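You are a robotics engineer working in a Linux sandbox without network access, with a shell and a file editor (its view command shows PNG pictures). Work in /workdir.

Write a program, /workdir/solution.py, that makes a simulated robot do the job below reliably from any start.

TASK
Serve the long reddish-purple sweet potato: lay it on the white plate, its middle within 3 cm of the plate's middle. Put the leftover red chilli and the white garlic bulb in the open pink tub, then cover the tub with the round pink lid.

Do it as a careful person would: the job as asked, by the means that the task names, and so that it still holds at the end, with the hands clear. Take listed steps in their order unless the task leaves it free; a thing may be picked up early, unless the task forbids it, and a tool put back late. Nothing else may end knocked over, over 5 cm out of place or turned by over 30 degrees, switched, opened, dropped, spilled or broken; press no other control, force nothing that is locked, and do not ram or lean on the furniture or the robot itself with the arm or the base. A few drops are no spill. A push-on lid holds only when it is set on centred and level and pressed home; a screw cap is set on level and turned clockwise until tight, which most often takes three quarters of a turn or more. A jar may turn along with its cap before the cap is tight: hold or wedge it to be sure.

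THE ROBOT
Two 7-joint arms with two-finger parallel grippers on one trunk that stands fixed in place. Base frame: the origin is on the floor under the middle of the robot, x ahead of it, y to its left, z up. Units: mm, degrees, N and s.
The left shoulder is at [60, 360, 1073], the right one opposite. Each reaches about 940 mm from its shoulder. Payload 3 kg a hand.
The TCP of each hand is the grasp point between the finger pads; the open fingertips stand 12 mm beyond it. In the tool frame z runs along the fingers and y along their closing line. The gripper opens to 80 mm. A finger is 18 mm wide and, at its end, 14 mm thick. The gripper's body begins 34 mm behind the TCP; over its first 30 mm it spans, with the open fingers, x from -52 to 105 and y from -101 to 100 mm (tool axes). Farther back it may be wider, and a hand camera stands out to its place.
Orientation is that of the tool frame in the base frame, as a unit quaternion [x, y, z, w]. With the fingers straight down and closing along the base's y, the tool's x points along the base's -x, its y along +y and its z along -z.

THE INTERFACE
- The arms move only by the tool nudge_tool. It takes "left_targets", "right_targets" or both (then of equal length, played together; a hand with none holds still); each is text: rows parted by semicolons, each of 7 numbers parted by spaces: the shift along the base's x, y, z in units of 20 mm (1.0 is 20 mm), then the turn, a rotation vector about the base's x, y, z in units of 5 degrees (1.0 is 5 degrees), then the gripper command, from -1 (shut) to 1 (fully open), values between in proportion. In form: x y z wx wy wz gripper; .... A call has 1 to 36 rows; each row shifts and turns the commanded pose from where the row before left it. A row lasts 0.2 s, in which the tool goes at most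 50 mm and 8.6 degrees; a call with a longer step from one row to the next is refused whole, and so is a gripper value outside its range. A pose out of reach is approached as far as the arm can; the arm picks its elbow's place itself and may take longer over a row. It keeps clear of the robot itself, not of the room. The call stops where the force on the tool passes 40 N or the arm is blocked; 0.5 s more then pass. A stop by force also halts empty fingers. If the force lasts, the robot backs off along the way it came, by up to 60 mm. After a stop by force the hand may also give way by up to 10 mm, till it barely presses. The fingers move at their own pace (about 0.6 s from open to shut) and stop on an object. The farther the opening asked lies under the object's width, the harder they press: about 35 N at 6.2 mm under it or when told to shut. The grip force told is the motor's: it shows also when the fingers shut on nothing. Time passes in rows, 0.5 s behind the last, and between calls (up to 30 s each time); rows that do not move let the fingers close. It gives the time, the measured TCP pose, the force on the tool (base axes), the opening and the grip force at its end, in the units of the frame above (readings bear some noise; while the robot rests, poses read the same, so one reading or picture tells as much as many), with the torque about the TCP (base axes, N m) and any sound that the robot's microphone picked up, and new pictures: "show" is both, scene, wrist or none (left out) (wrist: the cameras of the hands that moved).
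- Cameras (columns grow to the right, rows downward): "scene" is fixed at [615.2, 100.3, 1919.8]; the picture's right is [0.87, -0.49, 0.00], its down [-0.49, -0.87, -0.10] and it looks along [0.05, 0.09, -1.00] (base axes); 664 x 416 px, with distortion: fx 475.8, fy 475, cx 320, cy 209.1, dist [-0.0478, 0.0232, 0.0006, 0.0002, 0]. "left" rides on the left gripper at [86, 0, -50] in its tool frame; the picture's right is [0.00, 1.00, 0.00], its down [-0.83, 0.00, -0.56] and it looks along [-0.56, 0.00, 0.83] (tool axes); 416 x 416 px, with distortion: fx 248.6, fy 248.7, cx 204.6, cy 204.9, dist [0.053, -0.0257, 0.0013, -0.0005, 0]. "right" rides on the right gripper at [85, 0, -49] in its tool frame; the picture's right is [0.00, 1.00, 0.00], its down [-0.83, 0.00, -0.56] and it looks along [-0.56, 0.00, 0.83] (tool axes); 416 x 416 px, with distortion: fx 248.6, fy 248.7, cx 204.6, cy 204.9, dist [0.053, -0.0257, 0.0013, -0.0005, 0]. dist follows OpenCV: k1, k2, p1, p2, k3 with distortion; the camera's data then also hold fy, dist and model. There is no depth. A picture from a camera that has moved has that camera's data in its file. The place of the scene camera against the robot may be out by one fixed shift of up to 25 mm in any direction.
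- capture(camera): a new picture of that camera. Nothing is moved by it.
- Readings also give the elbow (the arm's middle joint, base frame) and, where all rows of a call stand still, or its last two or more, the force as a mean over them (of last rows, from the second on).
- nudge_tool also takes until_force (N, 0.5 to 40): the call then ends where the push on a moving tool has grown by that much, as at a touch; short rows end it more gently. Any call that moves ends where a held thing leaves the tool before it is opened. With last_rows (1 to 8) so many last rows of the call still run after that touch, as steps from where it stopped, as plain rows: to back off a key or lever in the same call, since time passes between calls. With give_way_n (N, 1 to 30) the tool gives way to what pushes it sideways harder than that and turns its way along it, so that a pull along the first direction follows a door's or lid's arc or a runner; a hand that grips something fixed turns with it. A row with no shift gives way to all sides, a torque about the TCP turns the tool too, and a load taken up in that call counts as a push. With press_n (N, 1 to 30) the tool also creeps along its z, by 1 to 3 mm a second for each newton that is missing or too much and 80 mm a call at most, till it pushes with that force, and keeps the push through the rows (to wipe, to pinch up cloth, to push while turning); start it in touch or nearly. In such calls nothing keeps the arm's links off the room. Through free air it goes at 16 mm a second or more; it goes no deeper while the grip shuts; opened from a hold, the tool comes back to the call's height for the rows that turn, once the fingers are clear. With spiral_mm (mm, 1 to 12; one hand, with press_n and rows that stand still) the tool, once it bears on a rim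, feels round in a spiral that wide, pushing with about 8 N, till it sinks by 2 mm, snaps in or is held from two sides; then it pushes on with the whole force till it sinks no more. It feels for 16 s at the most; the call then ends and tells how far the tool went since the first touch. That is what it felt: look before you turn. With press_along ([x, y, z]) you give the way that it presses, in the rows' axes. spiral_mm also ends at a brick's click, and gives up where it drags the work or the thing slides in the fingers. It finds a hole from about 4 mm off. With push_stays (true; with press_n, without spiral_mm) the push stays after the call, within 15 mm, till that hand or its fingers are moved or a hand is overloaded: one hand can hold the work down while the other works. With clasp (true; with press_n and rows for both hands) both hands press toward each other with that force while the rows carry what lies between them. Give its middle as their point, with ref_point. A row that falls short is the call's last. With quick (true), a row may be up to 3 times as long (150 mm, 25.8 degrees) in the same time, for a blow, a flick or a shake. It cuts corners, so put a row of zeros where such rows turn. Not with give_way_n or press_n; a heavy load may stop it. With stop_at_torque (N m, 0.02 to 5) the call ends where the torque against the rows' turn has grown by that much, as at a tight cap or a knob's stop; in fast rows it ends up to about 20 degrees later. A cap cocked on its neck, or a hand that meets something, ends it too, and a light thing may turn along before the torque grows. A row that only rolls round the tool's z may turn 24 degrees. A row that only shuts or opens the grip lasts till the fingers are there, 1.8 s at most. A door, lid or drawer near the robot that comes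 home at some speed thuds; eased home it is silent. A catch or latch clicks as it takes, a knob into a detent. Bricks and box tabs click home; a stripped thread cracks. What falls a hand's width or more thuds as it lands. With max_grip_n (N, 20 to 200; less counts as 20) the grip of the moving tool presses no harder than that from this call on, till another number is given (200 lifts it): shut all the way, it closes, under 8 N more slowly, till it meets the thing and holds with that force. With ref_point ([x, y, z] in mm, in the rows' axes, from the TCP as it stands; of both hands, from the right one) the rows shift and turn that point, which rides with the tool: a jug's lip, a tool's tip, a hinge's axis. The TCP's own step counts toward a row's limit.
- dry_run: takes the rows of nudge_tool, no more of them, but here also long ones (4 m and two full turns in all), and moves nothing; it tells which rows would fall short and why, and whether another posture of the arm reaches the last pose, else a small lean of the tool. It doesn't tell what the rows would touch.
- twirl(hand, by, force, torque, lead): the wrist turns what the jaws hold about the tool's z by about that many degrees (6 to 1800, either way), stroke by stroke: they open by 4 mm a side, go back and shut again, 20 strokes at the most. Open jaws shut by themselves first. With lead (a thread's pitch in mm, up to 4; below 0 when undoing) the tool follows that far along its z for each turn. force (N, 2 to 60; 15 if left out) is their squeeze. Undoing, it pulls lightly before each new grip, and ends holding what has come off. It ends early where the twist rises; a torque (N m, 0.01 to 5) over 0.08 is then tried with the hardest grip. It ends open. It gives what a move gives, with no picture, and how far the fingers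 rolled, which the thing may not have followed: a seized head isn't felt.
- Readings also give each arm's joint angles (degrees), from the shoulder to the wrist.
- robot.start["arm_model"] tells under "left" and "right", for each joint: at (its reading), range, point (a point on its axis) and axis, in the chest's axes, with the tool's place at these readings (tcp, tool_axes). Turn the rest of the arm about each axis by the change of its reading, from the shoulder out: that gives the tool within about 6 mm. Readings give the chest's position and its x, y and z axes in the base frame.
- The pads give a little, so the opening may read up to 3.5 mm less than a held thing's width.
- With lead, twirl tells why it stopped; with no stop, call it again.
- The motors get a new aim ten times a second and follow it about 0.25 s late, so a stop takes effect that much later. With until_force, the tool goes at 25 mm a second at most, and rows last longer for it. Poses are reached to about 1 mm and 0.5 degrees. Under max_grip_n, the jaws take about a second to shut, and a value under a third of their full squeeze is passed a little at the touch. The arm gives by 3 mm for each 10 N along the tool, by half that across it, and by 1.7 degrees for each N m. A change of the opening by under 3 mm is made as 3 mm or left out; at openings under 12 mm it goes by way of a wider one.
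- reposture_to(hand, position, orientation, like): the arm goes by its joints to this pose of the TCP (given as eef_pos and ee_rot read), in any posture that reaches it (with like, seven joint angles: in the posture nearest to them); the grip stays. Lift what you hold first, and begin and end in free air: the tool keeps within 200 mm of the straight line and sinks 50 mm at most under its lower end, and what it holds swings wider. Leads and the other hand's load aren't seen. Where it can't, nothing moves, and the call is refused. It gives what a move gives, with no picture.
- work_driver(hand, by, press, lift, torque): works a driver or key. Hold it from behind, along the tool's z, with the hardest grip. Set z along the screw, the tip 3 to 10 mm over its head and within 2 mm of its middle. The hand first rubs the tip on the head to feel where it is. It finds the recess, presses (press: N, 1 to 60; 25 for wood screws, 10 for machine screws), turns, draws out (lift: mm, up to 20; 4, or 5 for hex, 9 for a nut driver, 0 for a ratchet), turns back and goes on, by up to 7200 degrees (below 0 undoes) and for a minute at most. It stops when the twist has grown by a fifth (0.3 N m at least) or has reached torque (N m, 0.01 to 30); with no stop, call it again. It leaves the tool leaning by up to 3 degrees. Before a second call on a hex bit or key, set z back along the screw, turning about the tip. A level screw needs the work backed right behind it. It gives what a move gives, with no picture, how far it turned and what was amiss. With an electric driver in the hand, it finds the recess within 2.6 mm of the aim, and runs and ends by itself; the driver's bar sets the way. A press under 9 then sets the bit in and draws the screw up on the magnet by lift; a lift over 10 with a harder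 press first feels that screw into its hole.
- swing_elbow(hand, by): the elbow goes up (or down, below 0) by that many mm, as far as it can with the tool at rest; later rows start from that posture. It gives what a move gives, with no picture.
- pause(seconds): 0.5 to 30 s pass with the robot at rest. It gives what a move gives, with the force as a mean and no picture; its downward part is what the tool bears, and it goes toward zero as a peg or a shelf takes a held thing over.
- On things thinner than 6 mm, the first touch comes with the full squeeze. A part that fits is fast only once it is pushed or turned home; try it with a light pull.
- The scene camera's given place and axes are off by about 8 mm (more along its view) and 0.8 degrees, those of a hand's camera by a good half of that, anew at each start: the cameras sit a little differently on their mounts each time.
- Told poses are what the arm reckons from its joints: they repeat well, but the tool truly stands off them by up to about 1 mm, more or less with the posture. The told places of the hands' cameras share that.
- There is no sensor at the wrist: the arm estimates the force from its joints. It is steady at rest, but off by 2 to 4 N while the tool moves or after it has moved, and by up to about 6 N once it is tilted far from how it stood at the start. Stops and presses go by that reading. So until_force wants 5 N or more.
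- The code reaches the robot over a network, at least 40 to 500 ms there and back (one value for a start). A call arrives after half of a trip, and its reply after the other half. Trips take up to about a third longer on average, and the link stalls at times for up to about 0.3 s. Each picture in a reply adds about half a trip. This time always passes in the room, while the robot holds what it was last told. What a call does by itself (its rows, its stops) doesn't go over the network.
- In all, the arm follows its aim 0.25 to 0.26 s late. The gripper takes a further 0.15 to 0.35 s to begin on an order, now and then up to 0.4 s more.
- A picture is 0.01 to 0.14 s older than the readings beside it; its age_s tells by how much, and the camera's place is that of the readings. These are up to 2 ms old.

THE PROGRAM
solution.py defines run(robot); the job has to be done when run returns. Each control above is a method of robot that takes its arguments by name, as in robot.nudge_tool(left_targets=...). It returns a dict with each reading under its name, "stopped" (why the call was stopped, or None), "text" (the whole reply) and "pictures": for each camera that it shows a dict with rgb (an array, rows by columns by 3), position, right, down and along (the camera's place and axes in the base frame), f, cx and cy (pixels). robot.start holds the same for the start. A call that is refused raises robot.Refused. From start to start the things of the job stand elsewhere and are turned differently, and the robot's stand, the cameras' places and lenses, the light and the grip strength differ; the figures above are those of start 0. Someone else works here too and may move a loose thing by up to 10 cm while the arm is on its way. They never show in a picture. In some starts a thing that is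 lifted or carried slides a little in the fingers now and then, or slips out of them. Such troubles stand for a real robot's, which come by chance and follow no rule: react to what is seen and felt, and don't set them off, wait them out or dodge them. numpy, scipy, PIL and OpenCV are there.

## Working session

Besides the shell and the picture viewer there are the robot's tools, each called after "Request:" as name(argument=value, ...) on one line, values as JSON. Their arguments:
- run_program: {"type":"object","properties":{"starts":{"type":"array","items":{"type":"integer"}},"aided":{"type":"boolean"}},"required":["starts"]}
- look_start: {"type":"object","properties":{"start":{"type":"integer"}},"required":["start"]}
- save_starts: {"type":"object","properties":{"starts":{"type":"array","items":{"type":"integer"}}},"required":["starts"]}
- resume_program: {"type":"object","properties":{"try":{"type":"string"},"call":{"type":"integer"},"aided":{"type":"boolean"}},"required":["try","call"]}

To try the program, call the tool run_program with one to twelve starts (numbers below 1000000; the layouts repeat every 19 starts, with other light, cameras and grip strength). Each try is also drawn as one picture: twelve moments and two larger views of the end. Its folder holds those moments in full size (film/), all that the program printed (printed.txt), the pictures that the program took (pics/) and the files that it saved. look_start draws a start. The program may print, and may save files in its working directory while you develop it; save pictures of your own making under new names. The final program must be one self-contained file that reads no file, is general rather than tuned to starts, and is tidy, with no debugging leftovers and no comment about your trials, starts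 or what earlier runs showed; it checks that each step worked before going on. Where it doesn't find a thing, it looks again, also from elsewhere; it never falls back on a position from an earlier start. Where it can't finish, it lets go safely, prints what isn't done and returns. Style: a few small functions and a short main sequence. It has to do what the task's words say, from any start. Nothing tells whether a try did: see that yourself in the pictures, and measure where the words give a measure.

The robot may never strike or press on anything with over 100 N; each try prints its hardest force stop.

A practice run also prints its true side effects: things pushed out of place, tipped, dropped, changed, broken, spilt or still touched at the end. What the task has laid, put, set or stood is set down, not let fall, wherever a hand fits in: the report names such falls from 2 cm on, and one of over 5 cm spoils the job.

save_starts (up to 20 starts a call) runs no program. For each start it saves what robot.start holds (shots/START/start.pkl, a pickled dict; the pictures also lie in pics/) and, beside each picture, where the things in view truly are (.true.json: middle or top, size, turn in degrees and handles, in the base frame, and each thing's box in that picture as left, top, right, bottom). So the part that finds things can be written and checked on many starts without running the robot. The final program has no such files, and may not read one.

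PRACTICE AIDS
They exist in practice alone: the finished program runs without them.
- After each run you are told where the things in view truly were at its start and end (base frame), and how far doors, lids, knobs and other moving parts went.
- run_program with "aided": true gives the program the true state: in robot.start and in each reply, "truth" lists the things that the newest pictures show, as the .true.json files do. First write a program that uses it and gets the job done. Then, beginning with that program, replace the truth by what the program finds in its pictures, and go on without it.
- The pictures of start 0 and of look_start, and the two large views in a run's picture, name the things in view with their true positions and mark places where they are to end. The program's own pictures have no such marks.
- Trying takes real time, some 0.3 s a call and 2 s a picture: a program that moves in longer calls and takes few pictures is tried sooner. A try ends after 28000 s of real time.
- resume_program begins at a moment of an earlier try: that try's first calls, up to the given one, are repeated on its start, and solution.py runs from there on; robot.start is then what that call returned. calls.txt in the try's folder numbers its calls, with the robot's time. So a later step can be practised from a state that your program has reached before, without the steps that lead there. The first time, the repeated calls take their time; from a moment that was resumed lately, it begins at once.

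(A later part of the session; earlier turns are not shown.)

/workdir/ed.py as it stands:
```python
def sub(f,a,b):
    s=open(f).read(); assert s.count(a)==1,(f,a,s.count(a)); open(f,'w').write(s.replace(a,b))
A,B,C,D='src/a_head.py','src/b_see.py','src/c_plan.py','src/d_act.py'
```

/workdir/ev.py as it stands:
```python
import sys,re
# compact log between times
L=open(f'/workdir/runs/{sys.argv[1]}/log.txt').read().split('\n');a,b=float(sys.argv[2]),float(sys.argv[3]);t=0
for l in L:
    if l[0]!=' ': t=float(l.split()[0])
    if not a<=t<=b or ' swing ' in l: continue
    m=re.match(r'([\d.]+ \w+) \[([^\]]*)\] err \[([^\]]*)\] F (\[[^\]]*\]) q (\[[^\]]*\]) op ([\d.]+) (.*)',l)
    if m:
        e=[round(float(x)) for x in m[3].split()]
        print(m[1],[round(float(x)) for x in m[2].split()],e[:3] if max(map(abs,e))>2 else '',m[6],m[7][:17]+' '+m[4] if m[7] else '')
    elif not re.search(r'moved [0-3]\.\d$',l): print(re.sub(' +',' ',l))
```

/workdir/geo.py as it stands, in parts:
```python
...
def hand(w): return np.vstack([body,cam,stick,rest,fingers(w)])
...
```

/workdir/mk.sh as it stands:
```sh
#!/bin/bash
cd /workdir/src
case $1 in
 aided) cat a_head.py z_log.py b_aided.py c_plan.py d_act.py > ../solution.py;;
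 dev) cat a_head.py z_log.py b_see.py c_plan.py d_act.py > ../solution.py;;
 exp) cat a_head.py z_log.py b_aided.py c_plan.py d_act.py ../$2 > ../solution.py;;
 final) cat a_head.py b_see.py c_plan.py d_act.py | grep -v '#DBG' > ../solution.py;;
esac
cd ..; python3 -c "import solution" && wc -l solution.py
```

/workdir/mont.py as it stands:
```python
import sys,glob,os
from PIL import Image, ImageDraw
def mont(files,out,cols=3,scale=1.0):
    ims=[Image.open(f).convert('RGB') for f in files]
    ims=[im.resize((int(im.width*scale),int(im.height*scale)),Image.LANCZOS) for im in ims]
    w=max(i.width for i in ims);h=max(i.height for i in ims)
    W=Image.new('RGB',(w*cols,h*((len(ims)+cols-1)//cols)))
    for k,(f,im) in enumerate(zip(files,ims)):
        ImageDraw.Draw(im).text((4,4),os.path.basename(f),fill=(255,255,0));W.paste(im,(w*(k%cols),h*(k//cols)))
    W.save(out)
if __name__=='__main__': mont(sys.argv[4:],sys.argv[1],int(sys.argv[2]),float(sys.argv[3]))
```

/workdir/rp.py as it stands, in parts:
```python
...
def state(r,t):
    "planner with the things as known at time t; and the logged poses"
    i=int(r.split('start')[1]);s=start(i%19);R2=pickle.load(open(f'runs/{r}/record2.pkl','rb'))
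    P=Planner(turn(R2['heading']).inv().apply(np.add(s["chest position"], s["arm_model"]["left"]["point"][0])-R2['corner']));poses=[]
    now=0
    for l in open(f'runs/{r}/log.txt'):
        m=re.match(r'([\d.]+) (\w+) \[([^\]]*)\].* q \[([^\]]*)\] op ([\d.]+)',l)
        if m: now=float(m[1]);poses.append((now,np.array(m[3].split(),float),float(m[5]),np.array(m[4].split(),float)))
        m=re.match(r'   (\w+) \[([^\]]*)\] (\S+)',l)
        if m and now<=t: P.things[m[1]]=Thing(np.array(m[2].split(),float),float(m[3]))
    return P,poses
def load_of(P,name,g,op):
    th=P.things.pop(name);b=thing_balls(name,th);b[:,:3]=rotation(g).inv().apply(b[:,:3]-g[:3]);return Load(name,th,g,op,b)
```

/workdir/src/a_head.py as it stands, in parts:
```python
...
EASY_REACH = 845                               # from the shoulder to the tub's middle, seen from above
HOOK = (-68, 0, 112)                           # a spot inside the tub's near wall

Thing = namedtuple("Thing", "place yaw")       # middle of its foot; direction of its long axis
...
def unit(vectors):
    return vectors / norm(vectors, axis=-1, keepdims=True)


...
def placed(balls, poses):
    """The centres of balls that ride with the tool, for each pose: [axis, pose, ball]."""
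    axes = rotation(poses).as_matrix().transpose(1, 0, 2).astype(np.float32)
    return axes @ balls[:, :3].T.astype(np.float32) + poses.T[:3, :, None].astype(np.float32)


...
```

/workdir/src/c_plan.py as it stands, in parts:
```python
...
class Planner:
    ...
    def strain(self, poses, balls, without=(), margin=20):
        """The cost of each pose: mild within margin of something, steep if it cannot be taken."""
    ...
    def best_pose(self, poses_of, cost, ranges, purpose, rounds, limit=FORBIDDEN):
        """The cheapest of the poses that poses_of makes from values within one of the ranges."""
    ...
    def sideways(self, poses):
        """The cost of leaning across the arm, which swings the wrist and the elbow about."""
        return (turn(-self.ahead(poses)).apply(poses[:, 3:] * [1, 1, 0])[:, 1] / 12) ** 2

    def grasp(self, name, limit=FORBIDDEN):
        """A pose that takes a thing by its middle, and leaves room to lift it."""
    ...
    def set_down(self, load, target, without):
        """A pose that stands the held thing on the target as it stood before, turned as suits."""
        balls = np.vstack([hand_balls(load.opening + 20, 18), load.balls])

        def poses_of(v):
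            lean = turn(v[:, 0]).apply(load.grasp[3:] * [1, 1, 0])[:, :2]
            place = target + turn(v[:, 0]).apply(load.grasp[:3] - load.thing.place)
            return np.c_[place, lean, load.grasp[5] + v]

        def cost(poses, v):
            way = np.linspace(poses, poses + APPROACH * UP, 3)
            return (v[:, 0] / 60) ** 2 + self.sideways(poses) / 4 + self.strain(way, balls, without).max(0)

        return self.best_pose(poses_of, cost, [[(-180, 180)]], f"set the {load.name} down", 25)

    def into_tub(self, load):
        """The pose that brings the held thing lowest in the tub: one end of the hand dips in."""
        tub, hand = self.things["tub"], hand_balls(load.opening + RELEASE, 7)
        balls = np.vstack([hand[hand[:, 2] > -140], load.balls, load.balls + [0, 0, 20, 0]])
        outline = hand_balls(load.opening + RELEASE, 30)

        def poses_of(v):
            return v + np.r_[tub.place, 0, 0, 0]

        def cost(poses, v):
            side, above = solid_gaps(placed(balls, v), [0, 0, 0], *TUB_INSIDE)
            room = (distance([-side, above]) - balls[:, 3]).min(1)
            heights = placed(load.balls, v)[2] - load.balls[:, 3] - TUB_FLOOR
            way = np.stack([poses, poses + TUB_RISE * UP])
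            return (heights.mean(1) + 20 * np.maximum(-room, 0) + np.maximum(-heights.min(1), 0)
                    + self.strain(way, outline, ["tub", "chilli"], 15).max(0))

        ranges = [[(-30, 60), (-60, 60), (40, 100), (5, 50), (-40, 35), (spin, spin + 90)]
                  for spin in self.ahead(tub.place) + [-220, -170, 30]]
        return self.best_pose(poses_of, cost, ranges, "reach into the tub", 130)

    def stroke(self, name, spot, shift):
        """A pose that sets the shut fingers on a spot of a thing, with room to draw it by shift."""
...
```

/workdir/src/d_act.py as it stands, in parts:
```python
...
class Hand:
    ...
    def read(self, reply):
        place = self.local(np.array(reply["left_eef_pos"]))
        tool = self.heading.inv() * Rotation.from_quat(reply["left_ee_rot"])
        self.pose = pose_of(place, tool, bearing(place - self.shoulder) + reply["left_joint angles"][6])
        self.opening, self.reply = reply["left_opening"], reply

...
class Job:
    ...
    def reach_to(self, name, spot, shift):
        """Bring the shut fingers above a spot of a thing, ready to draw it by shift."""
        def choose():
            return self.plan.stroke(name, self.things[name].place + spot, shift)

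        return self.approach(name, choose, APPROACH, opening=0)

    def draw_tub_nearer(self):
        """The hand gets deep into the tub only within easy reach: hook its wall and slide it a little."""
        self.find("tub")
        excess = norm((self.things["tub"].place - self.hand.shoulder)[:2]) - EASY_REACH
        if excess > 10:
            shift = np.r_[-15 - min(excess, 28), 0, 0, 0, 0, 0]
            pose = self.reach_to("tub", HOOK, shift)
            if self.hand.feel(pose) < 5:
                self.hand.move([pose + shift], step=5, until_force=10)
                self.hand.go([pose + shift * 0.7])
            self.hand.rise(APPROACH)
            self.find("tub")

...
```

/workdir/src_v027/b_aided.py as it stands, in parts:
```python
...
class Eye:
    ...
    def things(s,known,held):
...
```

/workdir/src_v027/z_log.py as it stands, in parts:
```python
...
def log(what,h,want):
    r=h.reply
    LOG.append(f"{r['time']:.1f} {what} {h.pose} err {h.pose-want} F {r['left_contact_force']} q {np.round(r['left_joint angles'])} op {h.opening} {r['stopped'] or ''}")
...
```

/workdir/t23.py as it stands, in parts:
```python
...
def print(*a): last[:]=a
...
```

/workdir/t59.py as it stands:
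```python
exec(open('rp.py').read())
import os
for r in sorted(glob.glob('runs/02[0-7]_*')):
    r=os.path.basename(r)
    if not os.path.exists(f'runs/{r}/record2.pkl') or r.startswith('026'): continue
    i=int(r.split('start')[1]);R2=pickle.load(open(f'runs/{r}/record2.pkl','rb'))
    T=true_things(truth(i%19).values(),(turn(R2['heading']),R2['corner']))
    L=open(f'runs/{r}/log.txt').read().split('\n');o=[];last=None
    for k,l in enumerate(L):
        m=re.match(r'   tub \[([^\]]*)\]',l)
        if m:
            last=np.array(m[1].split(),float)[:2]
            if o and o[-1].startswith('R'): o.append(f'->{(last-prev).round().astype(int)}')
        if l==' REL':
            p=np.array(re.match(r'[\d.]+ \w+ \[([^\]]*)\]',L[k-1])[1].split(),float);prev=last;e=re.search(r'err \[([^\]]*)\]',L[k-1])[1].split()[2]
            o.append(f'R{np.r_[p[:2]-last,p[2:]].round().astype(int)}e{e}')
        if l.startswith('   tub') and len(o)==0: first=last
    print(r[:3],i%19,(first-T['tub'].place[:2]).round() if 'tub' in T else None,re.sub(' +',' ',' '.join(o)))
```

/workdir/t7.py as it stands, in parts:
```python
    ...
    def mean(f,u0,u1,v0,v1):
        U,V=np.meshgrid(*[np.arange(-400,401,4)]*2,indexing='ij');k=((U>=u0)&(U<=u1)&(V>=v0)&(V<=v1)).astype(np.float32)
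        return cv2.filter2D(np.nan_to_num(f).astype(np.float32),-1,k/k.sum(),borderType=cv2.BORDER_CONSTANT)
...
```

Request:
run_program(starts=[56,57,58,59,60,61,62,63,64,65])

```text
start 56: the program ran to its end; ended at 291 s after 126 calls; force stops 0; side effects: garlic was let fall 3 cm into its place; picture: runs/028_start56/film.png
truly, at the start (base frame, mm): sweet potato middle [684.0, 389.0, 880.0], turned 1.0 degrees; plate middle [660.0, 80.0, 871.0], turned -90.0 degrees; chilli middle [610.0, 294.0, 867.0], turned 78.0 degrees; washing tub middle [880.0, 55.0, 923.0], turned -90.0 degrees; garlic middle [824.0, 403.0, 882.0], turned 1.0 degrees; tub lid middle [960.0, 265.0, 882.0], turned -90.0 degrees; sieve middle [926.0, 375.0, 1182.0], turned -90.0 degrees
truly, at the end (base frame, mm): sweet potato middle [660.0, 80.0, 884.0], turned 15.0 degrees; plate middle [660.0, 80.0, 871.0], turned -90.0 degrees; washing tub middle [852.0, 54.0, 923.0], turned -92.0 degrees; tub lid middle [852.0, 51.0, 1008.0], turned -114.0 degrees; mug middle [750.0, 263.0, 910.0], turned 60.0 degrees; chopping board middle [925.0, -91.0, 1090.0], turned -180.0 degrees; sieve middle [926.0, 375.0, 1182.0], turned -90.0 degrees
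truly, parts that move: right sink door turns from 0 (shut) to 95 (open) degrees: 0 at the start, 0 to 0 on the way, 0 at the end; corner cupboard door turns from 0 (shut) to 95 (open) degrees: 0 at the start, 0 to 0 on the way, 0 at the end
REL chilli z 65 short 0.1 low 5 mean 33
REL garlic z 61 short -0.1 low 35 mean 35

start 57: the program ran to its end; ended at 233 s after 118 calls; force stops 0; side effects: chilli was let fall 3 cm into its place; picture: runs/028_start57/film.png
truly, at the start (base frame, mm): sweet potato middle [593.0, 380.0, 880.0], turned 1.0 degrees; plate middle [651.0, 63.0, 871.0], turned -97.0 degrees; chilli middle [578.0, 252.0, 867.0], turned 104.0 degrees; washing tub middle [880.0, 55.0, 923.0], turned -90.0 degrees; garlic middle [780.0, 385.0, 882.0], turned 17.0 degrees; tub lid middle [960.0, 265.0, 882.0], turned -90.0 degrees
truly, at the end (base frame, mm): sweet potato middle [651.0, 61.0, 884.0], turned 14.0 degrees; plate middle [651.0, 63.0, 871.0], turned -97.0 degrees; chilli middle [854.0, 31.0, 873.0], turned 73.0 degrees; washing tub middle [850.0, 46.0, 923.0], turned -92.0 degrees; garlic middle [894.0, 17.0, 886.0], turned -2.0 degrees; tub lid middle [961.0, 264.0, 882.0], turned -90.0 degrees; mug middle [750.0, 263.0, 910.0], turned 60.0 degrees; sieve middle [926.0, 375.0, 1182.0], turned -90.0 degrees; dish soap bottle middle [1175.0, 428.0, 1087.0], turned -90.0 degrees; kitchen roll middle [1148.0, 83.0, 1110.0], turned -90.0 degrees; chopping board middle [925.0, -91.0, 1090.0], turned -180.0 degrees; soy sauce bottle middle [1172.0, -50.0, 1125.0], turned -125.0 degrees
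truly, parts that move: right sink door turns from 0 (shut) to 95 (open) degrees: 0 at the start, 0 to 0 on the way, 0 at the end; corner cupboard door turns from 0 (shut) to 95 (open) degrees: 0 at the start, 0 to 0 on the way, 0 at the end
REL chilli z 61 short -1.9 low -2 mean 28
REL garlic z 61 short -0.2 low 35 mean 35
Trying again: no clear pose in reach to set the lid down.
Trying again: no clear pose in reach to set the lid down.
Trying again: no clear pose in reach to set the lid down.
Trying again: no clear pose in reach to set the lid down.
Trying again: no clear pose in reach to set the lid down.
Trying again: no clear pose in reach to set the lid down.
Stopped because the lid would not go to the tub. Not done: lid to tub.

start 58: the program ran to its end; ended at 275 s after 125 calls; force stops 0; side effects: chilli was let fall 4 cm into its place; picture: runs/028_start58/film.png
truly, at the start (base frame, mm): sweet potato middle [636.0, 387.0, 880.0], turned 1.0 degrees; plate middle [660.0, 80.0, 871.0], turned -90.0 degrees; chilli middle [589.0, 257.0, 867.0], turned 63.0 degrees; washing tub middle [880.0, 55.0, 923.0], turned -90.0 degrees; garlic middle [783.0, 396.0, 882.0], turned -133.0 degrees; tub lid middle [960.0, 265.0, 882.0], turned -90.0 degrees; mug middle [750.0, 263.0, 910.0], turned 60.0 degrees; sieve middle [926.0, 375.0, 1182.0], turned -90.0 degrees
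truly, at the end (base frame, mm): sweet potato middle [659.0, 78.0, 884.0], turned 19.0 degrees; plate middle [660.0, 80.0, 871.0], turned -90.0 degrees; washing tub middle [857.0, 56.0, 923.0], turned -94.0 degrees; tub lid middle [858.0, 51.0, 1008.0], turned -102.0 degrees; mug middle [750.0, 263.0, 910.0], turned 60.0 degrees; chopping board middle [925.0, -91.0, 1090.0], turned -180.0 degrees; sieve middle [926.0, 375.0, 1182.0], turned -90.0 degrees
truly, parts that move: right sink door turns from 0 (shut) to 95 (open) degrees: 0 at the start, 0 to 0 on the way, 0 at the end; corner cupboard door turns from 0 (shut) to 95 (open) degrees: 0 at the start, 0 to 0 on the way, 0 at the end
REL chilli z 62 short -0.4 low 9 mean 34
REL garlic z 61 short 0.7 low 36 mean 36

start 59: the program ran to its end; ended at 269 s after 126 calls; force stops 0; side effects: none; picture: runs/028_start59/film.png
truly, at the start (base frame, mm): sweet potato middle [685.0, 402.0, 880.0], turned 1.0 degrees; plate middle [660.0, 80.0, 871.0], turned -90.0 degrees; chilli middle [593.0, 244.0, 867.0], turned 5.0 degrees; washing tub middle [880.0, 55.0, 923.0], turned -90.0 degrees; garlic middle [824.0, 403.0, 882.0], turned 1.0 degrees; tub lid middle [960.0, 265.0, 882.0], turned -90.0 degrees; mug middle [750.0, 263.0, 910.0], turned 60.0 degrees
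truly, at the end (base frame, mm): sweet potato middle [657.0, 81.0, 884.0], turned 15.0 degrees; plate middle [660.0, 80.0, 871.0], turned -90.0 degrees; washing tub middle [857.0, 51.0, 923.0], turned -91.0 degrees; tub lid middle [858.0, 50.0, 1008.0], turned -102.0 degrees; mug middle [750.0, 263.0, 910.0], turned 60.0 degrees; chopping board middle [925.0, -91.0, 1090.0], turned -180.0 degrees; sieve middle [926.0, 375.0, 1182.0], turned -90.0 degrees
truly, parts that move: right sink door turns from 0 (shut) to 95 (open) degrees: 0 at the start, 0 to 0 on the way, 0 at the end; corner cupboard door turns from 0 (shut) to 95 (open) degrees: 0 at the start, 0 to 0 on the way, 0 at the end
REL chilli z 68 short 0.5 low 12 mean 38
REL garlic z 61 short -0.2 low 37 mean 37

start 60: the program ran to its end; ended at 275 s after 124 calls; force stops 0; side effects: chilli was let fall 2 cm into its place; garlic was let fall 3 cm into its place; picture: runs/028_start60/film.png
truly, at the start (base frame, mm): sweet potato middle [642.0, 401.0, 880.0], turned 1.0 degrees; plate middle [639.0, 69.0, 871.0], turned 96.0 degrees; chilli middle [609.0, 280.0, 867.0], turned 104.0 degrees; washing tub middle [880.0, 55.0, 923.0], turned -90.0 degrees; garlic middle [824.0, 403.0, 882.0], turned 1.0 degrees; tub lid middle [960.0, 265.0, 882.0], turned -90.0 degrees
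truly, at the end (base frame, mm): sweet potato middle [638.0, 70.0, 884.0], turned 1.0 degrees; plate middle [639.0, 69.0, 871.0], turned 96.0 degrees; washing tub middle [858.0, 53.0, 923.0], turned -92.0 degrees; tub lid middle [859.0, 53.0, 1008.0], turned -102.0 degrees; mug middle [750.0, 263.0, 910.0], turned 60.0 degrees; chopping board middle [925.0, -91.0, 1090.0], turned -180.0 degrees
truly, parts that move: right sink door turns from 0 (shut) to 95 (open) degrees: 0 at the start, 0 to 0 on the way, 0 at the end; corner cupboard door turns from 0 (shut) to 95 (open) degrees: 0 at the start, 0 to 0 on the way, 0 at the end
REL chilli z 62 short -1.5 low 8 mean 34
REL garlic z 61 short -0.5 low 36 mean 36

start 61: the program ran to its end; ended at 317 s after 155 calls; force stops 0; side effects: chilli was let fall 2 cm into its place; picture: runs/028_start61/film.png
truly, at the start (base frame, mm): sweet potato middle [585.0, 373.0, 880.0], turned 1.0 degrees; plate middle [560.0, 80.0, 871.0], turned -90.0 degrees; chilli middle [502.0, 287.0, 867.0], turned -90.0 degrees; washing tub middle [780.0, 55.0, 923.0], turned -90.0 degrees; garlic middle [725.0, 403.0, 882.0], turned 1.0 degrees; tub lid middle [860.0, 265.0, 882.0], turned -90.0 degrees; sieve middle [827.0, 375.0, 1182.0], turned -90.0 degrees; mug middle [650.0, 263.0, 910.0], turned 60.0 degrees
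truly, at the end (base frame, mm): sweet potato middle [561.0, 77.0, 884.0], turned 14.0 degrees; plate middle [560.0, 80.0, 871.0], turned -90.0 degrees; washing tub middle [785.0, 59.0, 923.0], turned -90.0 degrees; tub lid middle [782.0, 58.0, 1008.0], turned -115.0 degrees; mug middle [650.0, 263.0, 910.0], turned 60.0 degrees; chopping board middle [825.0, -91.0, 1090.0], turned 180.0 degrees; fridge freezer door middle [508.0, -568.0, 1265.0], turned to 0.0 degrees (shut 0.0, open 112.0); sieve middle [827.0, 375.0, 1182.0], turned -90.0 degrees
truly, parts that move: fridge freezer door turns from 0 (shut) to 112 (open) degrees: 0 at the start, 0 to 0 on the way, 0 at the end; right sink door turns from 0 (shut) to 95 (open) degrees: 0 at the start, 0 to 0 on the way, 0 at the end; corner cupboard door turns from 0 (shut) to 95 (open) degrees: 0 at the start, 0 to 0 on the way, 0 at the end
REL chilli z 61 short 1.0 low 11 mean 32
REL garlic z 55 short 0.8 low 30 mean 30
Trying again: the hand did not get where it was to go (stopped in row 3 (left hand): the held thing left the tool; the commanded pose is now the measured one).

start 62: the program ran to its end; ended at 285 s after 143 calls; force stops 0; side effects: garlic was let fall 3 cm into its place; picture: runs/028_start62/film.png
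truly, at the start (base frame, mm): sweet potato middle [617.0, 403.0, 880.0], turned 1.0 degrees; plate middle [610.0, 80.0, 871.0], turned -90.0 degrees; chilli middle [573.0, 319.0, 867.0], turned -44.0 degrees; washing tub middle [830.0, 55.0, 923.0], turned -90.0 degrees; garlic middle [774.0, 403.0, 882.0], turned 1.0 degrees; tub lid middle [910.0, 265.0, 882.0], turned -90.0 degrees; mug middle [700.0, 263.0, 910.0], turned 60.0 degrees
truly, at the end (base frame, mm): sweet potato middle [608.0, 80.0, 884.0], turned 20.0 degrees; plate middle [610.0, 80.0, 871.0], turned -90.0 degrees; washing tub middle [831.0, 60.0, 923.0], turned -91.0 degrees; tub lid middle [830.0, 61.0, 1008.0], turned -136.0 degrees; mug middle [700.0, 263.0, 910.0], turned 60.0 degrees; chopping board middle [875.0, -91.0, 1090.0], turned -180.0 degrees; fridge freezer door middle [558.0, -568.0, 1265.0], turned to 0.0 degrees (shut 0.0, open 112.0); sieve middle [876.0, 375.0, 1182.0], turned -90.0 degrees
truly, parts that move: fridge freezer door turns from 0 (shut) to 112 (open) degrees: 0 at the start, 0 to 0 on the way, 0 at the end; right sink door turns from 0 (shut) to 95 (open) degrees: 0 at the start, 0 to 0 on the way, 0 at the end; corner cupboard door turns from 0 (shut) to 95 (open) degrees: 0 at the start, 0 to 0 on the way, 0 at the end
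REL chilli z 61 short 1.2 low 10 mean 33
REL garlic z 58 short 3.5 low 33 mean 33

start 63: the program ran to its end; ended at 310 s after 148 calls; force stops 0; side effects: chilli was let fall 2 cm into its place; picture: runs/028_start63/film.png
truly, at the start (base frame, mm): sweet potato middle [552.0, 497.0, 880.0], turned 1.0 degrees; plate middle [560.0, 180.0, 871.0], turned -90.0 degrees; chilli middle [482.0, 438.0, 867.0], turned -177.0 degrees; washing tub middle [780.0, 155.0, 923.0], turned -90.0 degrees; garlic middle [693.0, 477.0, 882.0], turned -177.0 degrees; tub lid middle [860.0, 365.0, 882.0], turned -90.0 degrees; sieve middle [826.0, 475.0, 1182.0], turned -90.0 degrees; mug middle [650.0, 363.0, 910.0], turned 60.0 degrees
truly, at the end (base frame, mm): sweet potato middle [561.0, 179.0, 884.0], turned 16.0 degrees; plate middle [560.0, 180.0, 871.0], turned -90.0 degrees; washing tub middle [788.0, 158.0, 923.0], turned -92.0 degrees; tub lid middle [789.0, 156.0, 1008.0], turned -138.0 degrees; mug middle [650.0, 363.0, 910.0], turned 60.0 degrees; fridge freezer door middle [508.0, -468.0, 1265.0], turned to 0.0 degrees (shut 0.0, open 112.0); chopping board middle [825.0, 9.0, 1090.0], turned 180.0 degrees; sieve middle [826.0, 475.0, 1182.0], turned -90.0 degrees
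truly, parts that move: fridge freezer door turns from 0 (shut) to 112 (open) degrees: 0 at the start, 0 to 0 on the way, 0 at the end; right sink door turns from 0 (shut) to 95 (open) degrees: 0 at the start, 0 to 0 on the way, 0 at the end; corner cupboard door turns from 0 (shut) to 95 (open) degrees: 0 at the start, 0 to 0 on the way, 0 at the end
REL chilli z 60 short 0.5 low 10 mean 33
unconfirmed tub
REL garlic z 57 short 2.4 low 32 mean 32

start 64: the program ran to its end; ended at 296 s after 129 calls; force stops 0; side effects: chilli was let fall 3 cm into its place; picture: runs/028_start64/film.png
truly, at the start (base frame, mm): sweet potato middle [704.0, 385.0, 880.0], turned 1.0 degrees; plate middle [660.0, 80.0, 871.0], turned -90.0 degrees; chilli middle [621.0, 251.0, 867.0], turned -99.0 degrees; washing tub middle [880.0, 55.0, 923.0], turned -90.0 degrees; garlic middle [825.0, 403.0, 882.0], turned 1.0 degrees; tub lid middle [960.0, 265.0, 882.0], turned -90.0 degrees
truly, at the end (base frame, mm): sweet potato middle [662.0, 79.0, 884.0], turned 13.0 degrees; plate middle [660.0, 80.0, 871.0], turned -90.0 degrees; washing tub middle [855.0, 51.0, 923.0], turned -93.0 degrees; tub lid middle [856.0, 50.0, 1008.0], turned -114.0 degrees; mug middle [750.0, 263.0, 910.0], turned 60.0 degrees; chopping board middle [925.0, -91.0, 1090.0], turned 180.0 degrees; sieve middle [927.0, 375.0, 1182.0], turned -90.0 degrees
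truly, parts that move: right sink door turns from 0 (shut) to 95 (open) degrees: 0 at the start, 0 to 0 on the way, 0 at the end; corner cupboard door turns from 0 (shut) to 95 (open) degrees: 0 at the start, 0 to 0 on the way, 0 at the end
REL chilli z 62 short -0.3 low 0 mean 29
REL garlic z 60 short -0.1 low 35 mean 35

start 65: the program ran to its end; ended at 276 s after 134 calls; force stops 0; side effects: none; picture: runs/028_start65/film.png
truly, at the start (base frame, mm): sweet potato middle [178.0, 743.0, 880.0], turned 46.0 degrees; plate middle [375.0, 488.0, 871.0], turned -45.0 degrees; chilli middle [190.0, 626.0, 867.0], turned -27.0 degrees; washing tub middle [548.0, 626.0, 923.0], turned -45.0 degrees; garlic middle [262.0, 833.0, 882.0], turned 46.0 degrees; tub lid middle [456.0, 831.0, 882.0], turned -45.0 degrees; sieve middle [354.0, 885.0, 1182.0], turned -45.0 degrees; fridge freezer door middle [796.0, -7.0, 1265.0], turned to 0.0 degrees (shut 0.0, open 112.0); mug middle [309.0, 682.0, 910.0], turned 105.0 degrees
truly, at the end (base frame, mm): sweet potato middle [378.0, 488.0, 884.0], turned 1.0 degrees; plate middle [375.0, 488.0, 871.0], turned -45.0 degrees; washing tub middle [542.0, 622.0, 923.0], turned -46.0 degrees; tub lid middle [545.0, 620.0, 1008.0], turned -93.0 degrees; mug middle [309.0, 682.0, 910.0], turned 105.0 degrees; chopping board middle [683.0, 555.0, 1090.0], turned -135.0 degrees; sieve middle [354.0, 885.0, 1182.0], turned -45.0 degrees
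truly, parts that move: fridge freezer door turns from 0 (shut) to 112 (open) degrees: 0 at the start, 0 to 0 on the way, 0 at the end; right sink door turns from 0 (shut) to 95 (open) degrees: 0 at the start, 0 to 0 on the way, 0 at the end; corner cupboard door turns from 0 (shut) to 95 (open) degrees: 0 at the start, 0 to 0 on the way, 0 at the end
REL chilli z 62 short 3.2 low 3 mean 30
REL garlic z 57 short 2.6 low 32 mean 32
```

```bash
cd /workdir && grep -n "   tub" runs/028_start57/log.txt; python3 ev.py 028_start57 85 135; sed -i 's/02\[0-7\]/028/' t59.py; python3 t59.py; python3 mont.py m.png 3 1.0 $(ls runs/028_start57/pics/*.png | tail -3)
```

```text
24:   tub [341.2 156.1   0. ] -0 moved 0.0
41:   tub [339.8 156.9   0. ] 0 moved 1.6
83:   tub [339.2 157.9   0. ] 0 moved 1.2
100:   tub [316.1 155.6   0. ] -0 moved 23.1
136:   tub [310.  148.2   0. ] 0 moved 9.6
166:   tub [309.7 148.    0. ] 0 moved 0.4
87.3 grip [254, 184, 248, 34, -8, -189]  0.0 
 ROUTE [[271.0, 158.0, 182.0, 8.0, -3.0, -182.0]]
89.6 move [271, 158, 184, 8, -3, -182]  0.0 
 PIC 10 left
92.1 move [271, 158, 181, 7, -3, -182]  0.0 
95.5 move [272, 158, 112, 7, -3, -182]  0.0 
97.9 move [228, 158, 112, 8, -3, -182]  0.0 
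98.6 move [241, 158, 113, 8, -3, -182]  0.0 
100.2 move [242, 158, 182, 8, -3, -182]  0.0 
 ROUTE [[255.0, 182.0, 246.0, 34.0, -7.0, -188.0]]
101.6 move [254, 181, 247, 34, -7, -187]  0.0 
104.7 grip [255, 182, 247, 34, -7, -187]  80.0 
 PIC 11 left
 tub [316.1 155.6 0. ] -0 moved 23.1
108.8 grip [255, 182, 247, 34, -7, -187]  40.0 
 ROUTE [[32.0, 370.0, 84.0, 4.0, -14.0, -76.0]]
111.3 move [137, 281, 161, 18, -11, -128]  40.0 
114.5 move [32, 370, 85, 3, -14, -76]  40.0 
 PIC 12 left
 chilli [118.6 328.6 0. ] 116 moved 82.6
118.2 grip [32, 370, 85, 3, -14, -76]  40.0 
 ROUTE [[108.0, 350.0, 85.0, 14.0, -16.0, -49.0]]
119.8 move [108, 350, 85, 14, -16, -50]  40.0 
 PIC 13 left
121.6 move [109, 348, 85, 14, -16, -49]  40.0 
124.9 move [109, 348, 16, 14, -16, -50]  40.0 
127.3 grip [109, 348, 16, 14, -16, -50]  11.8 
128.5 move [105, 353, 35, 14, -16, -50]  11.8 
 ROUTE [[73.0, 339.0, 79.0, 17.0, -17.0, -56.0], [248.0, 168.0, 219.0, 27.0, -17.0, -123.0], [350.0, 120.0, 198.0, 32.0, -17.0, -149.0]]
134.9 move [176, 240, 161, 23, -17, -95]  11.5 
028 18 [-21.  -2.] R[ 20 -48 65 24 -32 -185]e2.1 ->[-5 -3] R[ 37 25 61 33 7 -228]e1.9 ->[-2 4]
028 0 [-22.  -3.] R[ 34 -35 61 32 -17 -148]e0.1 ->[-6 -7] R[ 41 -29 61 34 -14 -142]e1.8 ->[0 0]
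028 1 [-23.  -4.] R[ 44 18 62 36 4 -228]e1.6 ->[-1 4] R[ 34 -37 61 30 -20 -152]e2.7 ->[ 1 -3]
028 2 [-22.  -2.] R[ 18 -44 68 23 -30 -186]e2.5 ->[-1 0] R[ 36 -35 61 32 -18 -151]e1.8 ->[ 1 -2]
028 3 [-23.  -2.] R[ 44 15 62 36 3 -228]e0.5 ->[1 2] R[ 27 -40 61 28 -21 -154]e1.5 ->[ 0 -3]
028 4 [ 1. -2.] R[ 39 -23 61 28 -20 88]e3. ->[4 4] R[ 28 37 55 25 18 -223]e2.8 ->[1 2]
028 5 [-0.  0.] R[ 39 -22 61 27 -20 88]e3.2 ->[2 4] R[ 47 -2 58 29 -10 83]e5.5 ->[0 2]
028 6 [ 2. -2.] R[ 41 -20 60 29 -18 90]e2.5 ->[4 2] R[47 3 57 30 -7 88]e4.4 ->[3 2]
028 7 [-22.  -2.] R[ 26 -46 62 26 -30 -176]e1.7 ->[-4 1] R[ 34 -37 60 30 -20 -153]e1.9 ->[ 1 -2]
028 8 [ 1. -2.] R[ 30 32 62 27 19 -208]e5.2 ->[-6 2] R[ 18 43 57 20 24 -209]e4.6 ->[-1 -1]
```

View /workdir/runs/028_start57/film.png

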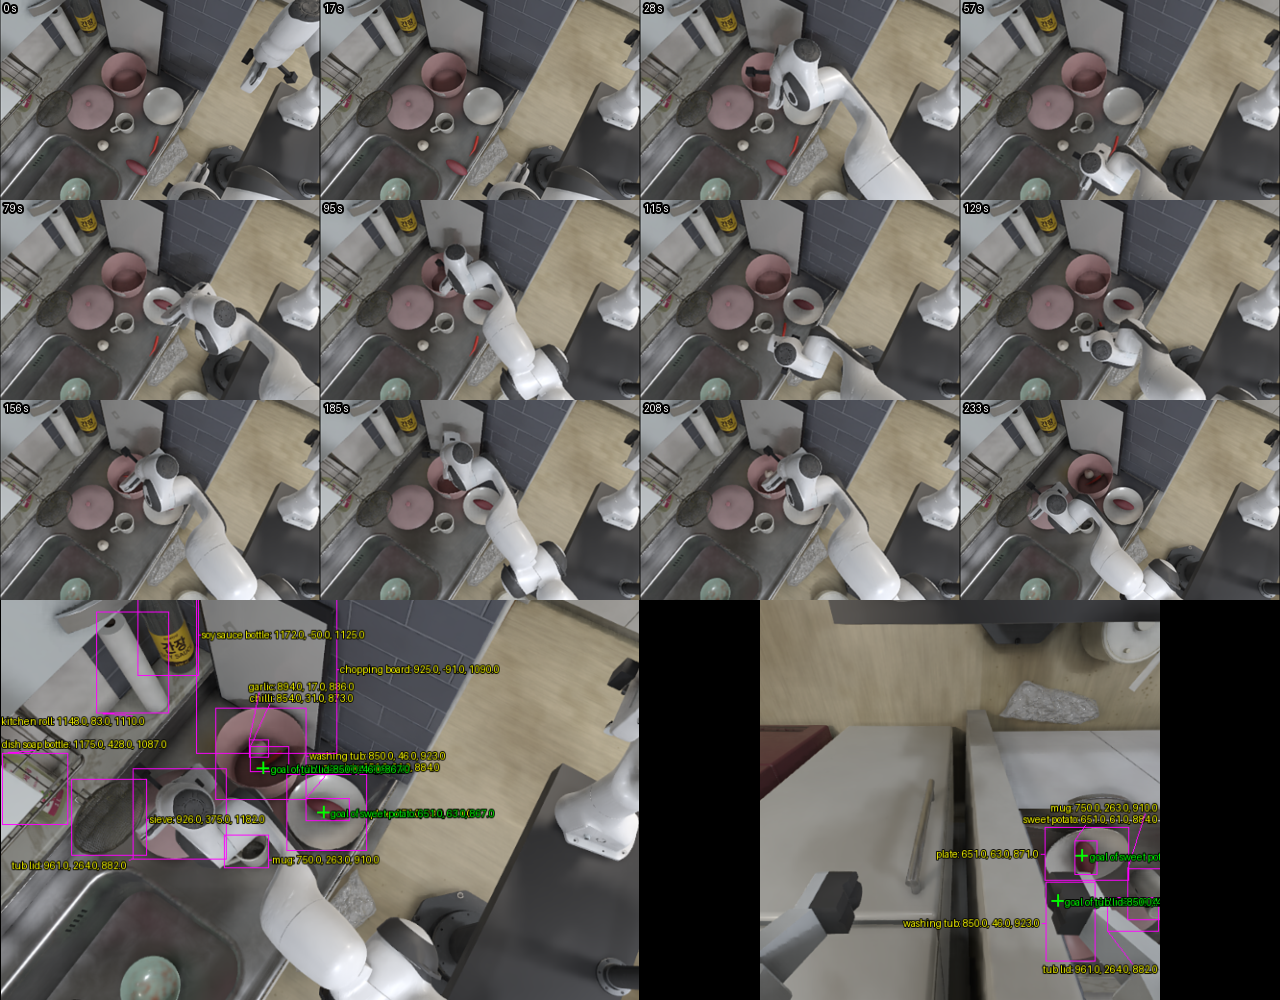

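```bash
cd /workdir && python3 - <<'E'
exec(open('ed.py').read())
sub(A,"HOOK = (-68, 0, 112)                           # a spot inside the tub's near wall\n","")
sub(D,'''        excess = norm((self.things["tub"].place - self.hand.shoulder)[:2]) - EASY_REACH
        if excess > 10:
            shift = np.r_[-15 - min(excess, 28), 0, 0, 0, 0, 0]
            pose = self.reach_to("tub", HOOK, shift)
''','''        way = (self.hand.shoulder - self.things["tub"].place) * [1, 1, 0]
        if norm(way) > EASY_REACH + 10:
            shift = np.r_[unit(way) * (15 + min(norm(way) - EASY_REACH, 28)), 0, 0, 0]
            pose = self.reach_to("tub", 68 * unit(way) + [0, 0, 112], shift)
''')
sub(C,'''        """A pose that stands the held thing on the target as it stood before, turned as suits."""''',
'''        """A pose that stands the held thing on the target, turned as suits, and off the wall if cramped."""''')
sub(C,'''            return np.c_[place, lean, load.grasp[5] + v]''','''            return np.c_[place + np.outer(v[:, 1], [0, 1, 0]), lean, load.grasp[5] + v[:, 0]]''')
sub(C,'''            return (v[:, 0] / 60) ** 2 + self.sideways(poses) / 4 + self.strain(way, balls, without).max(0)

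        return self.best_pose(poses_of, cost, [[(-180, 180)]], f"set the {load.name} down", 25)''',
'''            return ((v[:, 0] / 60) ** 2 + 3 * v[:, 1] + self.sideways(poses) / 4
                    + self.strain(way, balls, without).max(0))

        return self.best_pose(poses_of, cost, [[(-180, 180), (0, 14)]], f"set the {load.name} down", 40)''')
sub(C,'''        balls = np.vstack([hand[hand[:, 2] > -140], load.balls, load.balls + [0, 0, 20, 0]])''',
'''        held = load.balls + [0, 0, 0, MARG]
        balls = np.vstack([hand[hand[:, 2] > -140], held, held + [0, 0, 20, 0]])''')
E
cat > t61.py <<'E'
exec(open('rp.py').read())
import multiprocessing as mp
def one(r):
    global MARG
    P,poses=state(r,0);L=open(f'runs/{r}/log.txt').read().split('\n')
    # chilli grasp: first grip with opening 10..15 after 90 s
    t,g,op,_=[p for p in poses if 9<p[2]<16 and p[1][2]<25][0]
    P,_=state(r,t);ld=load_of(P,'chilli',g,op);o=[]
    way=(P.shoulder-[337,159,0])*[1,1,0]
    if norm(way)>855: P.things['tub']=Thing(np.array([337,159,0.])+24*unit(way),0)
    for MARG in (0,5,9):
        p=P.into_tub(ld);z=placed(ld.balls,p[None])[2,0]-ld.balls[:,3]-4
        o.append(f"{np.r_[p[:2]-P.things['tub'].place[:2],p[2:]].round().astype(int)} {z.min():.0f} {z.mean():.0f}")
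    return r+' '+re.sub(' +',' ',' | '.join(o))
with mp.Pool(2) as pool:
    for x in pool.imap(one,[f'028_start{i}' for i in range(56,66)]+['027_start46']): print(x,flush=True)
E
python3 t61.py
```

```text
028_start56 [ 44 -30 62 33 -18 -154] 5 31 | [ 38 -32 65 30 -19 -161] 7 33 | [ 35 -33 67 29 -20 -166] 8 35
028_start57 [ 32 -36 60 28 -19 -149] -0 28 | [ 29 -36 62 27 -19 -155] -0 29 | [ 28 -35 63 27 -19 -158] -0 29
028_start58 [ 48 18 60 36 6 -229] 9 33 | [ 43 21 60 34 7 -228] 10 33 | [ 38 24 60 33 8 -228] 12 33
028_start59 [ 39 -21 60 28 -19 90] 8 31 | [ 39 -22 61 28 -20 91] 7 32 | [ 44 7 63 34 3 -226] 8 33
028_start60 [ 46 15 62 36 4 -228] 10 35 | [ 45 8 63 36 2 -227] 8 34 | [ 45 7 63 36 1 -227] 8 34
028_start61 [ 39 -22 60 27 -20 88] 10 31 | [ 42 19 62 31 12 -212] 10 33 | [ 38 25 64 28 17 -200] 11 35
028_start62 [ 39 -22 60 28 -20 88] 9 32 | [ 38 -25 61 27 -20 89] 9 32 | [ 38 -27 63 27 -21 91] 9 34
028_start63 [ 41 -18 60 30 -17 95] 9 32 | [ 38 -25 62 27 -20 90] 10 33 | [ 38 22 63 28 15 -204] 12 35
028_start64 [ 45 4 65 36 0 -226] 11 37 | [ 40 -31 63 31 -18 -157] 2 30 | [ 42 2 71 34 -2 -224] 13 41
028_start65 [ 34 28 59 29 15 -217] 0 27 | [ 40 17 61 32 9 -225] 0 28 | [ 31 29 61 26 19 -202] -0 28
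027_start46 [ 33 29 60 29 16 -213] 1 27 | [ 28 34 61 24 23 -196] 0 28 | [ 35 24 61 28 15 -210] -0 28
```

```bash
cd /workdir && python3 - <<'E'
exec(open('ed.py').read())
sub(C,"held = load.balls + [0, 0, 0, MARG]","held = load.balls + [0, 0, 0, 7]       # to be kept off the wall, also as it falls")
E
cat > t62.py <<'E'
exec(open('rp.py').read())
import multiprocessing as mp
def one(r):
    P,poses=state(r,0)
    t,g,op,_=[p for p in poses if 20<p[2]<24 and 35<p[1][2]<45][0]
    P,_=state(r,t);ld=load_of(P,'lid',g,op);o=[]
    for y in (167,159,150,145,140):
        tub=np.array([P.things['tub'].place[0],y,0.]);P.things['tub']=Thing(tub,0)
        try:
            p=P.set_down(ld,tub+[0,0,126],['tub']);c=placed(ld.balls,p[None])[:2,0,:30].mean(1);o.append(f"{(c-tub[:2]).round(1)} {p[3:].round()}")
        except Trouble as e: o.append('X')
    way=(P.shoulder-[337,159,0])*[1,1,0];P.things['tub']=Thing(np.array([337,159,0.]),0);P.things['lid']=ld.thing
    if norm(way)>855: o.append(str(P.stroke('tub',P.things['tub'].place+68*unit(way)+[0,0,112],np.r_[43*unit(way),0,0,0]).round()))
    return r+' '+re.sub(' +',' ',' | '.join(o))
with mp.Pool(2) as pool:
    for x in pool.imap(one,[f'028_start{i}' for i in range(56,66)]): print(x,flush=True)
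E
python3 t62.py; ./mk.sh dev; python3 ev.py 028_start61 225 275; python3 ev.py 028_start63 150 190
```

```text
028_start56 [-0. 0.] [ 33. -10. -198.] | [-0. 0.] [ 33. -10. -198.] | [-0. 1.4] [ 33. -10. -198.] | [-0. 6.4] [ 33. -10. -198.] | [-0. 11.4] [ 33. -10. -197.] | [ 273. 183. 112. 6. -2. -180.]
028_start57 [0. 0.] [ 34. -11. -198.] | [0. 0.] [ 34. -11. -198.] | [0. 1.4] [ 34. -11. -198.] | [-0. 6.4] [ 34. -11. -198.] | [ 0. 11.4] [ 31. -18. -210.] | [ 273. 183. 112. 6. -2. -180.]
028_start58 [ 0. -0.] [ 34. -11. -198.] | [0. 0.] [ 34. -11. -198.] | [-0. 1.4] [ 34. -11. -198.] | [0. 6.4] [ 34. -11. -198.] | [-0. 11.4] [ 34. -11. -198.] | [ 273. 183. 112. 6. -2. -180.]
028_start59 [0. 0.] [ 34. -11. -197.] | [0. 0.] [ 34. -11. -197.] | [0. 1.4] [ 34. -11. -197.] | [0. 6.4] [ 34. -11. -197.] | [ 0. 11.4] [ 31. -17. -209.] | [ 273. 183. 112. 6. -2. -180.]
028_start60 [-0. 0.] [ 33. -11. -199.] | [-0. 0.] [ 35. -3. -187.] | [-0. 1.4] [ 33. -11. -199.] | [0. 6.4] [ 33. -11. -199.] | [-0. 11.4] [ 35. -3. -187.] | [ 273. 183. 112. 7. -3. -181.]
028_start61 [-0. 0.] [29. -0. 1.] | [0. 0.] [29. -0. 1.] | [0. 1.4] [ 29. -6. -11.] | [-0. 6.4] [ 29. -6. -11.] | [-0. 11.4] [29. -0. 2.]
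028_start62 [0. 0.] [28. -2. -1.] | [0. 0.] [28. -2. -1.] | [0. 1.4] [28. 4. 11.] | [-0. 6.4] [28. -2. -1.] | [ 0. 11.4] [28. -2. -1.]
028_start63 [0. 0.] [30. 0. 2.] | [0. 0.] [30. 0. 2.] | [0. 1.4] [30. 0. 2.] | [-0. 6.4] [30. 0. 2.] | [ 0. 11.4] [30. 0. 2.]
028_start64 [0. 0.] [ 34. -11. -199.] | [-0. 0.] [ 34. -11. -199.] | [0. 1.4] [ 34. -11. -199.] | [0. 6.4] [ 34. -11. -199.] | [ 0. 11.4] [ 34. -11. -199.] | [ 273. 183. 112. 6. -2. -180.]
028_start65 [0. 0.] [28. 5. 12.] | [0. 0.] [28. 5. 12.] | [0. 1.4] [28. 5. 12.] | [0. 6.4] [28. -1. 0.] | [ 0. 11.4] [28. -1. 0.]
1038 solution.py
227.8 move [416, 369, 110, 24, 18, 38]  47.7 
 PIC 17 left
229.9 move [419, 371, 111, 24, 18, 37]  47.7 
233.3 move [419, 371, 40, 24, 17, 38]  47.7 
235.0 grip [419, 371, 41, 24, 17, 38]  22.7 
236.3 move [421, 378, 61, 24, 17, 38]  0.0 stopped in row 3  [-2.2, -0.5, -0.4]
238.4 move [421, 378, 121, 24, 17, 38]  0.0 
 ROUTE [[357.0, 354.0, 167.0, 38.0, 19.0, 20.0], [238.0, 307.0, 232.0, 32.0, 13.0, -92.0], [324.0, 337.0, 233.0, 37.0, 11.0, -173.0]]
243.6 move [308, 335, 194, 36, 17, -26]  0.0 
247.5 move [245, 310, 231, 32, 13, -98]  0.0 
251.3 move [325, 338, 233, 37, 11, -174]  0.0 
254.2 grip [325, 338, 232, 37, 11, -174]  80.0 
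 PIC 18 left
 chilli [396.3 166.1 0. ] 66 moved 11.4
 lid [408.2 364.9 0. ] 0 moved 18.2
257.6 grip [325, 338, 232, 37, 11, -174]  48.0 
 ROUTE [[272.0, 320.0, 221.0, 43.0, 23.0, -103.0], [307.0, 358.0, 170.0, 28.0, 11.0, -2.0], [408.0, 365.0, 111.0, 26.0, 11.0, 39.0]]
262.7 move [271, 320, 221, 44, 22, -103]  48.0 
266.6 move [296, 348, 184, 32, 14, -29]  48.0 
270.2 move [408, 364, 112, 25, 10, 39]  48.0 
 PIC 19 left
272.3 move [408, 368, 111, 26, 11, 39]  48.0 
152.8 move [249, 178, 252, 34, -5, -185]  6.2 
156.2 grip [249, 178, 252, 34, -5, -184]  80.0 
 PIC 12 left
 tub [340.2 161.4 0. ] 0 moved 4.7
 chilli [392.5 158.4 0. ] 81 moved 56.4
160.4 grip [249, 178, 252, 34, -5, -184]  71.0 
 ROUTE [[212.0, 259.0, 230.0, 28.0, 1.0, -168.0], [243.0, 490.0, 122.0, 1.0, -0.0, -147.0], [246.0, 484.0, 91.0, 0.0, -0.0, -146.0]]
166.1 move [246, 484, 91, 0, 0, -146]  71.0 
 PIC 13 left
168.5 move [247, 485, 91, 0, 0, -146]  71.0 
172.2 move [247, 485, 21, 0, 0, -146]  71.0 
173.9 grip [247, 486, 20, 0, 0, -146]  49.6 
175.2 move [247, 485, 41, 0, 0, -146]  49.6 
 ROUTE [[284.0, 490.0, 77.0, 1.0, 6.0, -170.0], [307.0, 284.0, 194.0, 21.0, 17.0, -210.0], [366.0, 200.0, 190.0, 24.0, 20.0, -219.0]]
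181.7 move [298, 367, 147, 13, 13, -194]  49.6 
185.8 move [366, 200, 190, 24, 20, -219]  49.6 
 PIC 14 left
 ROUTE [[354.0, 200.0, 193.0, 27.0, 16.0, -214.0], [299.0, 192.0, 223.0, 31.0, 3.0, -195.0], [254.0, 182.0, 248.0, 34.0, -5.0, -183.0]]
```

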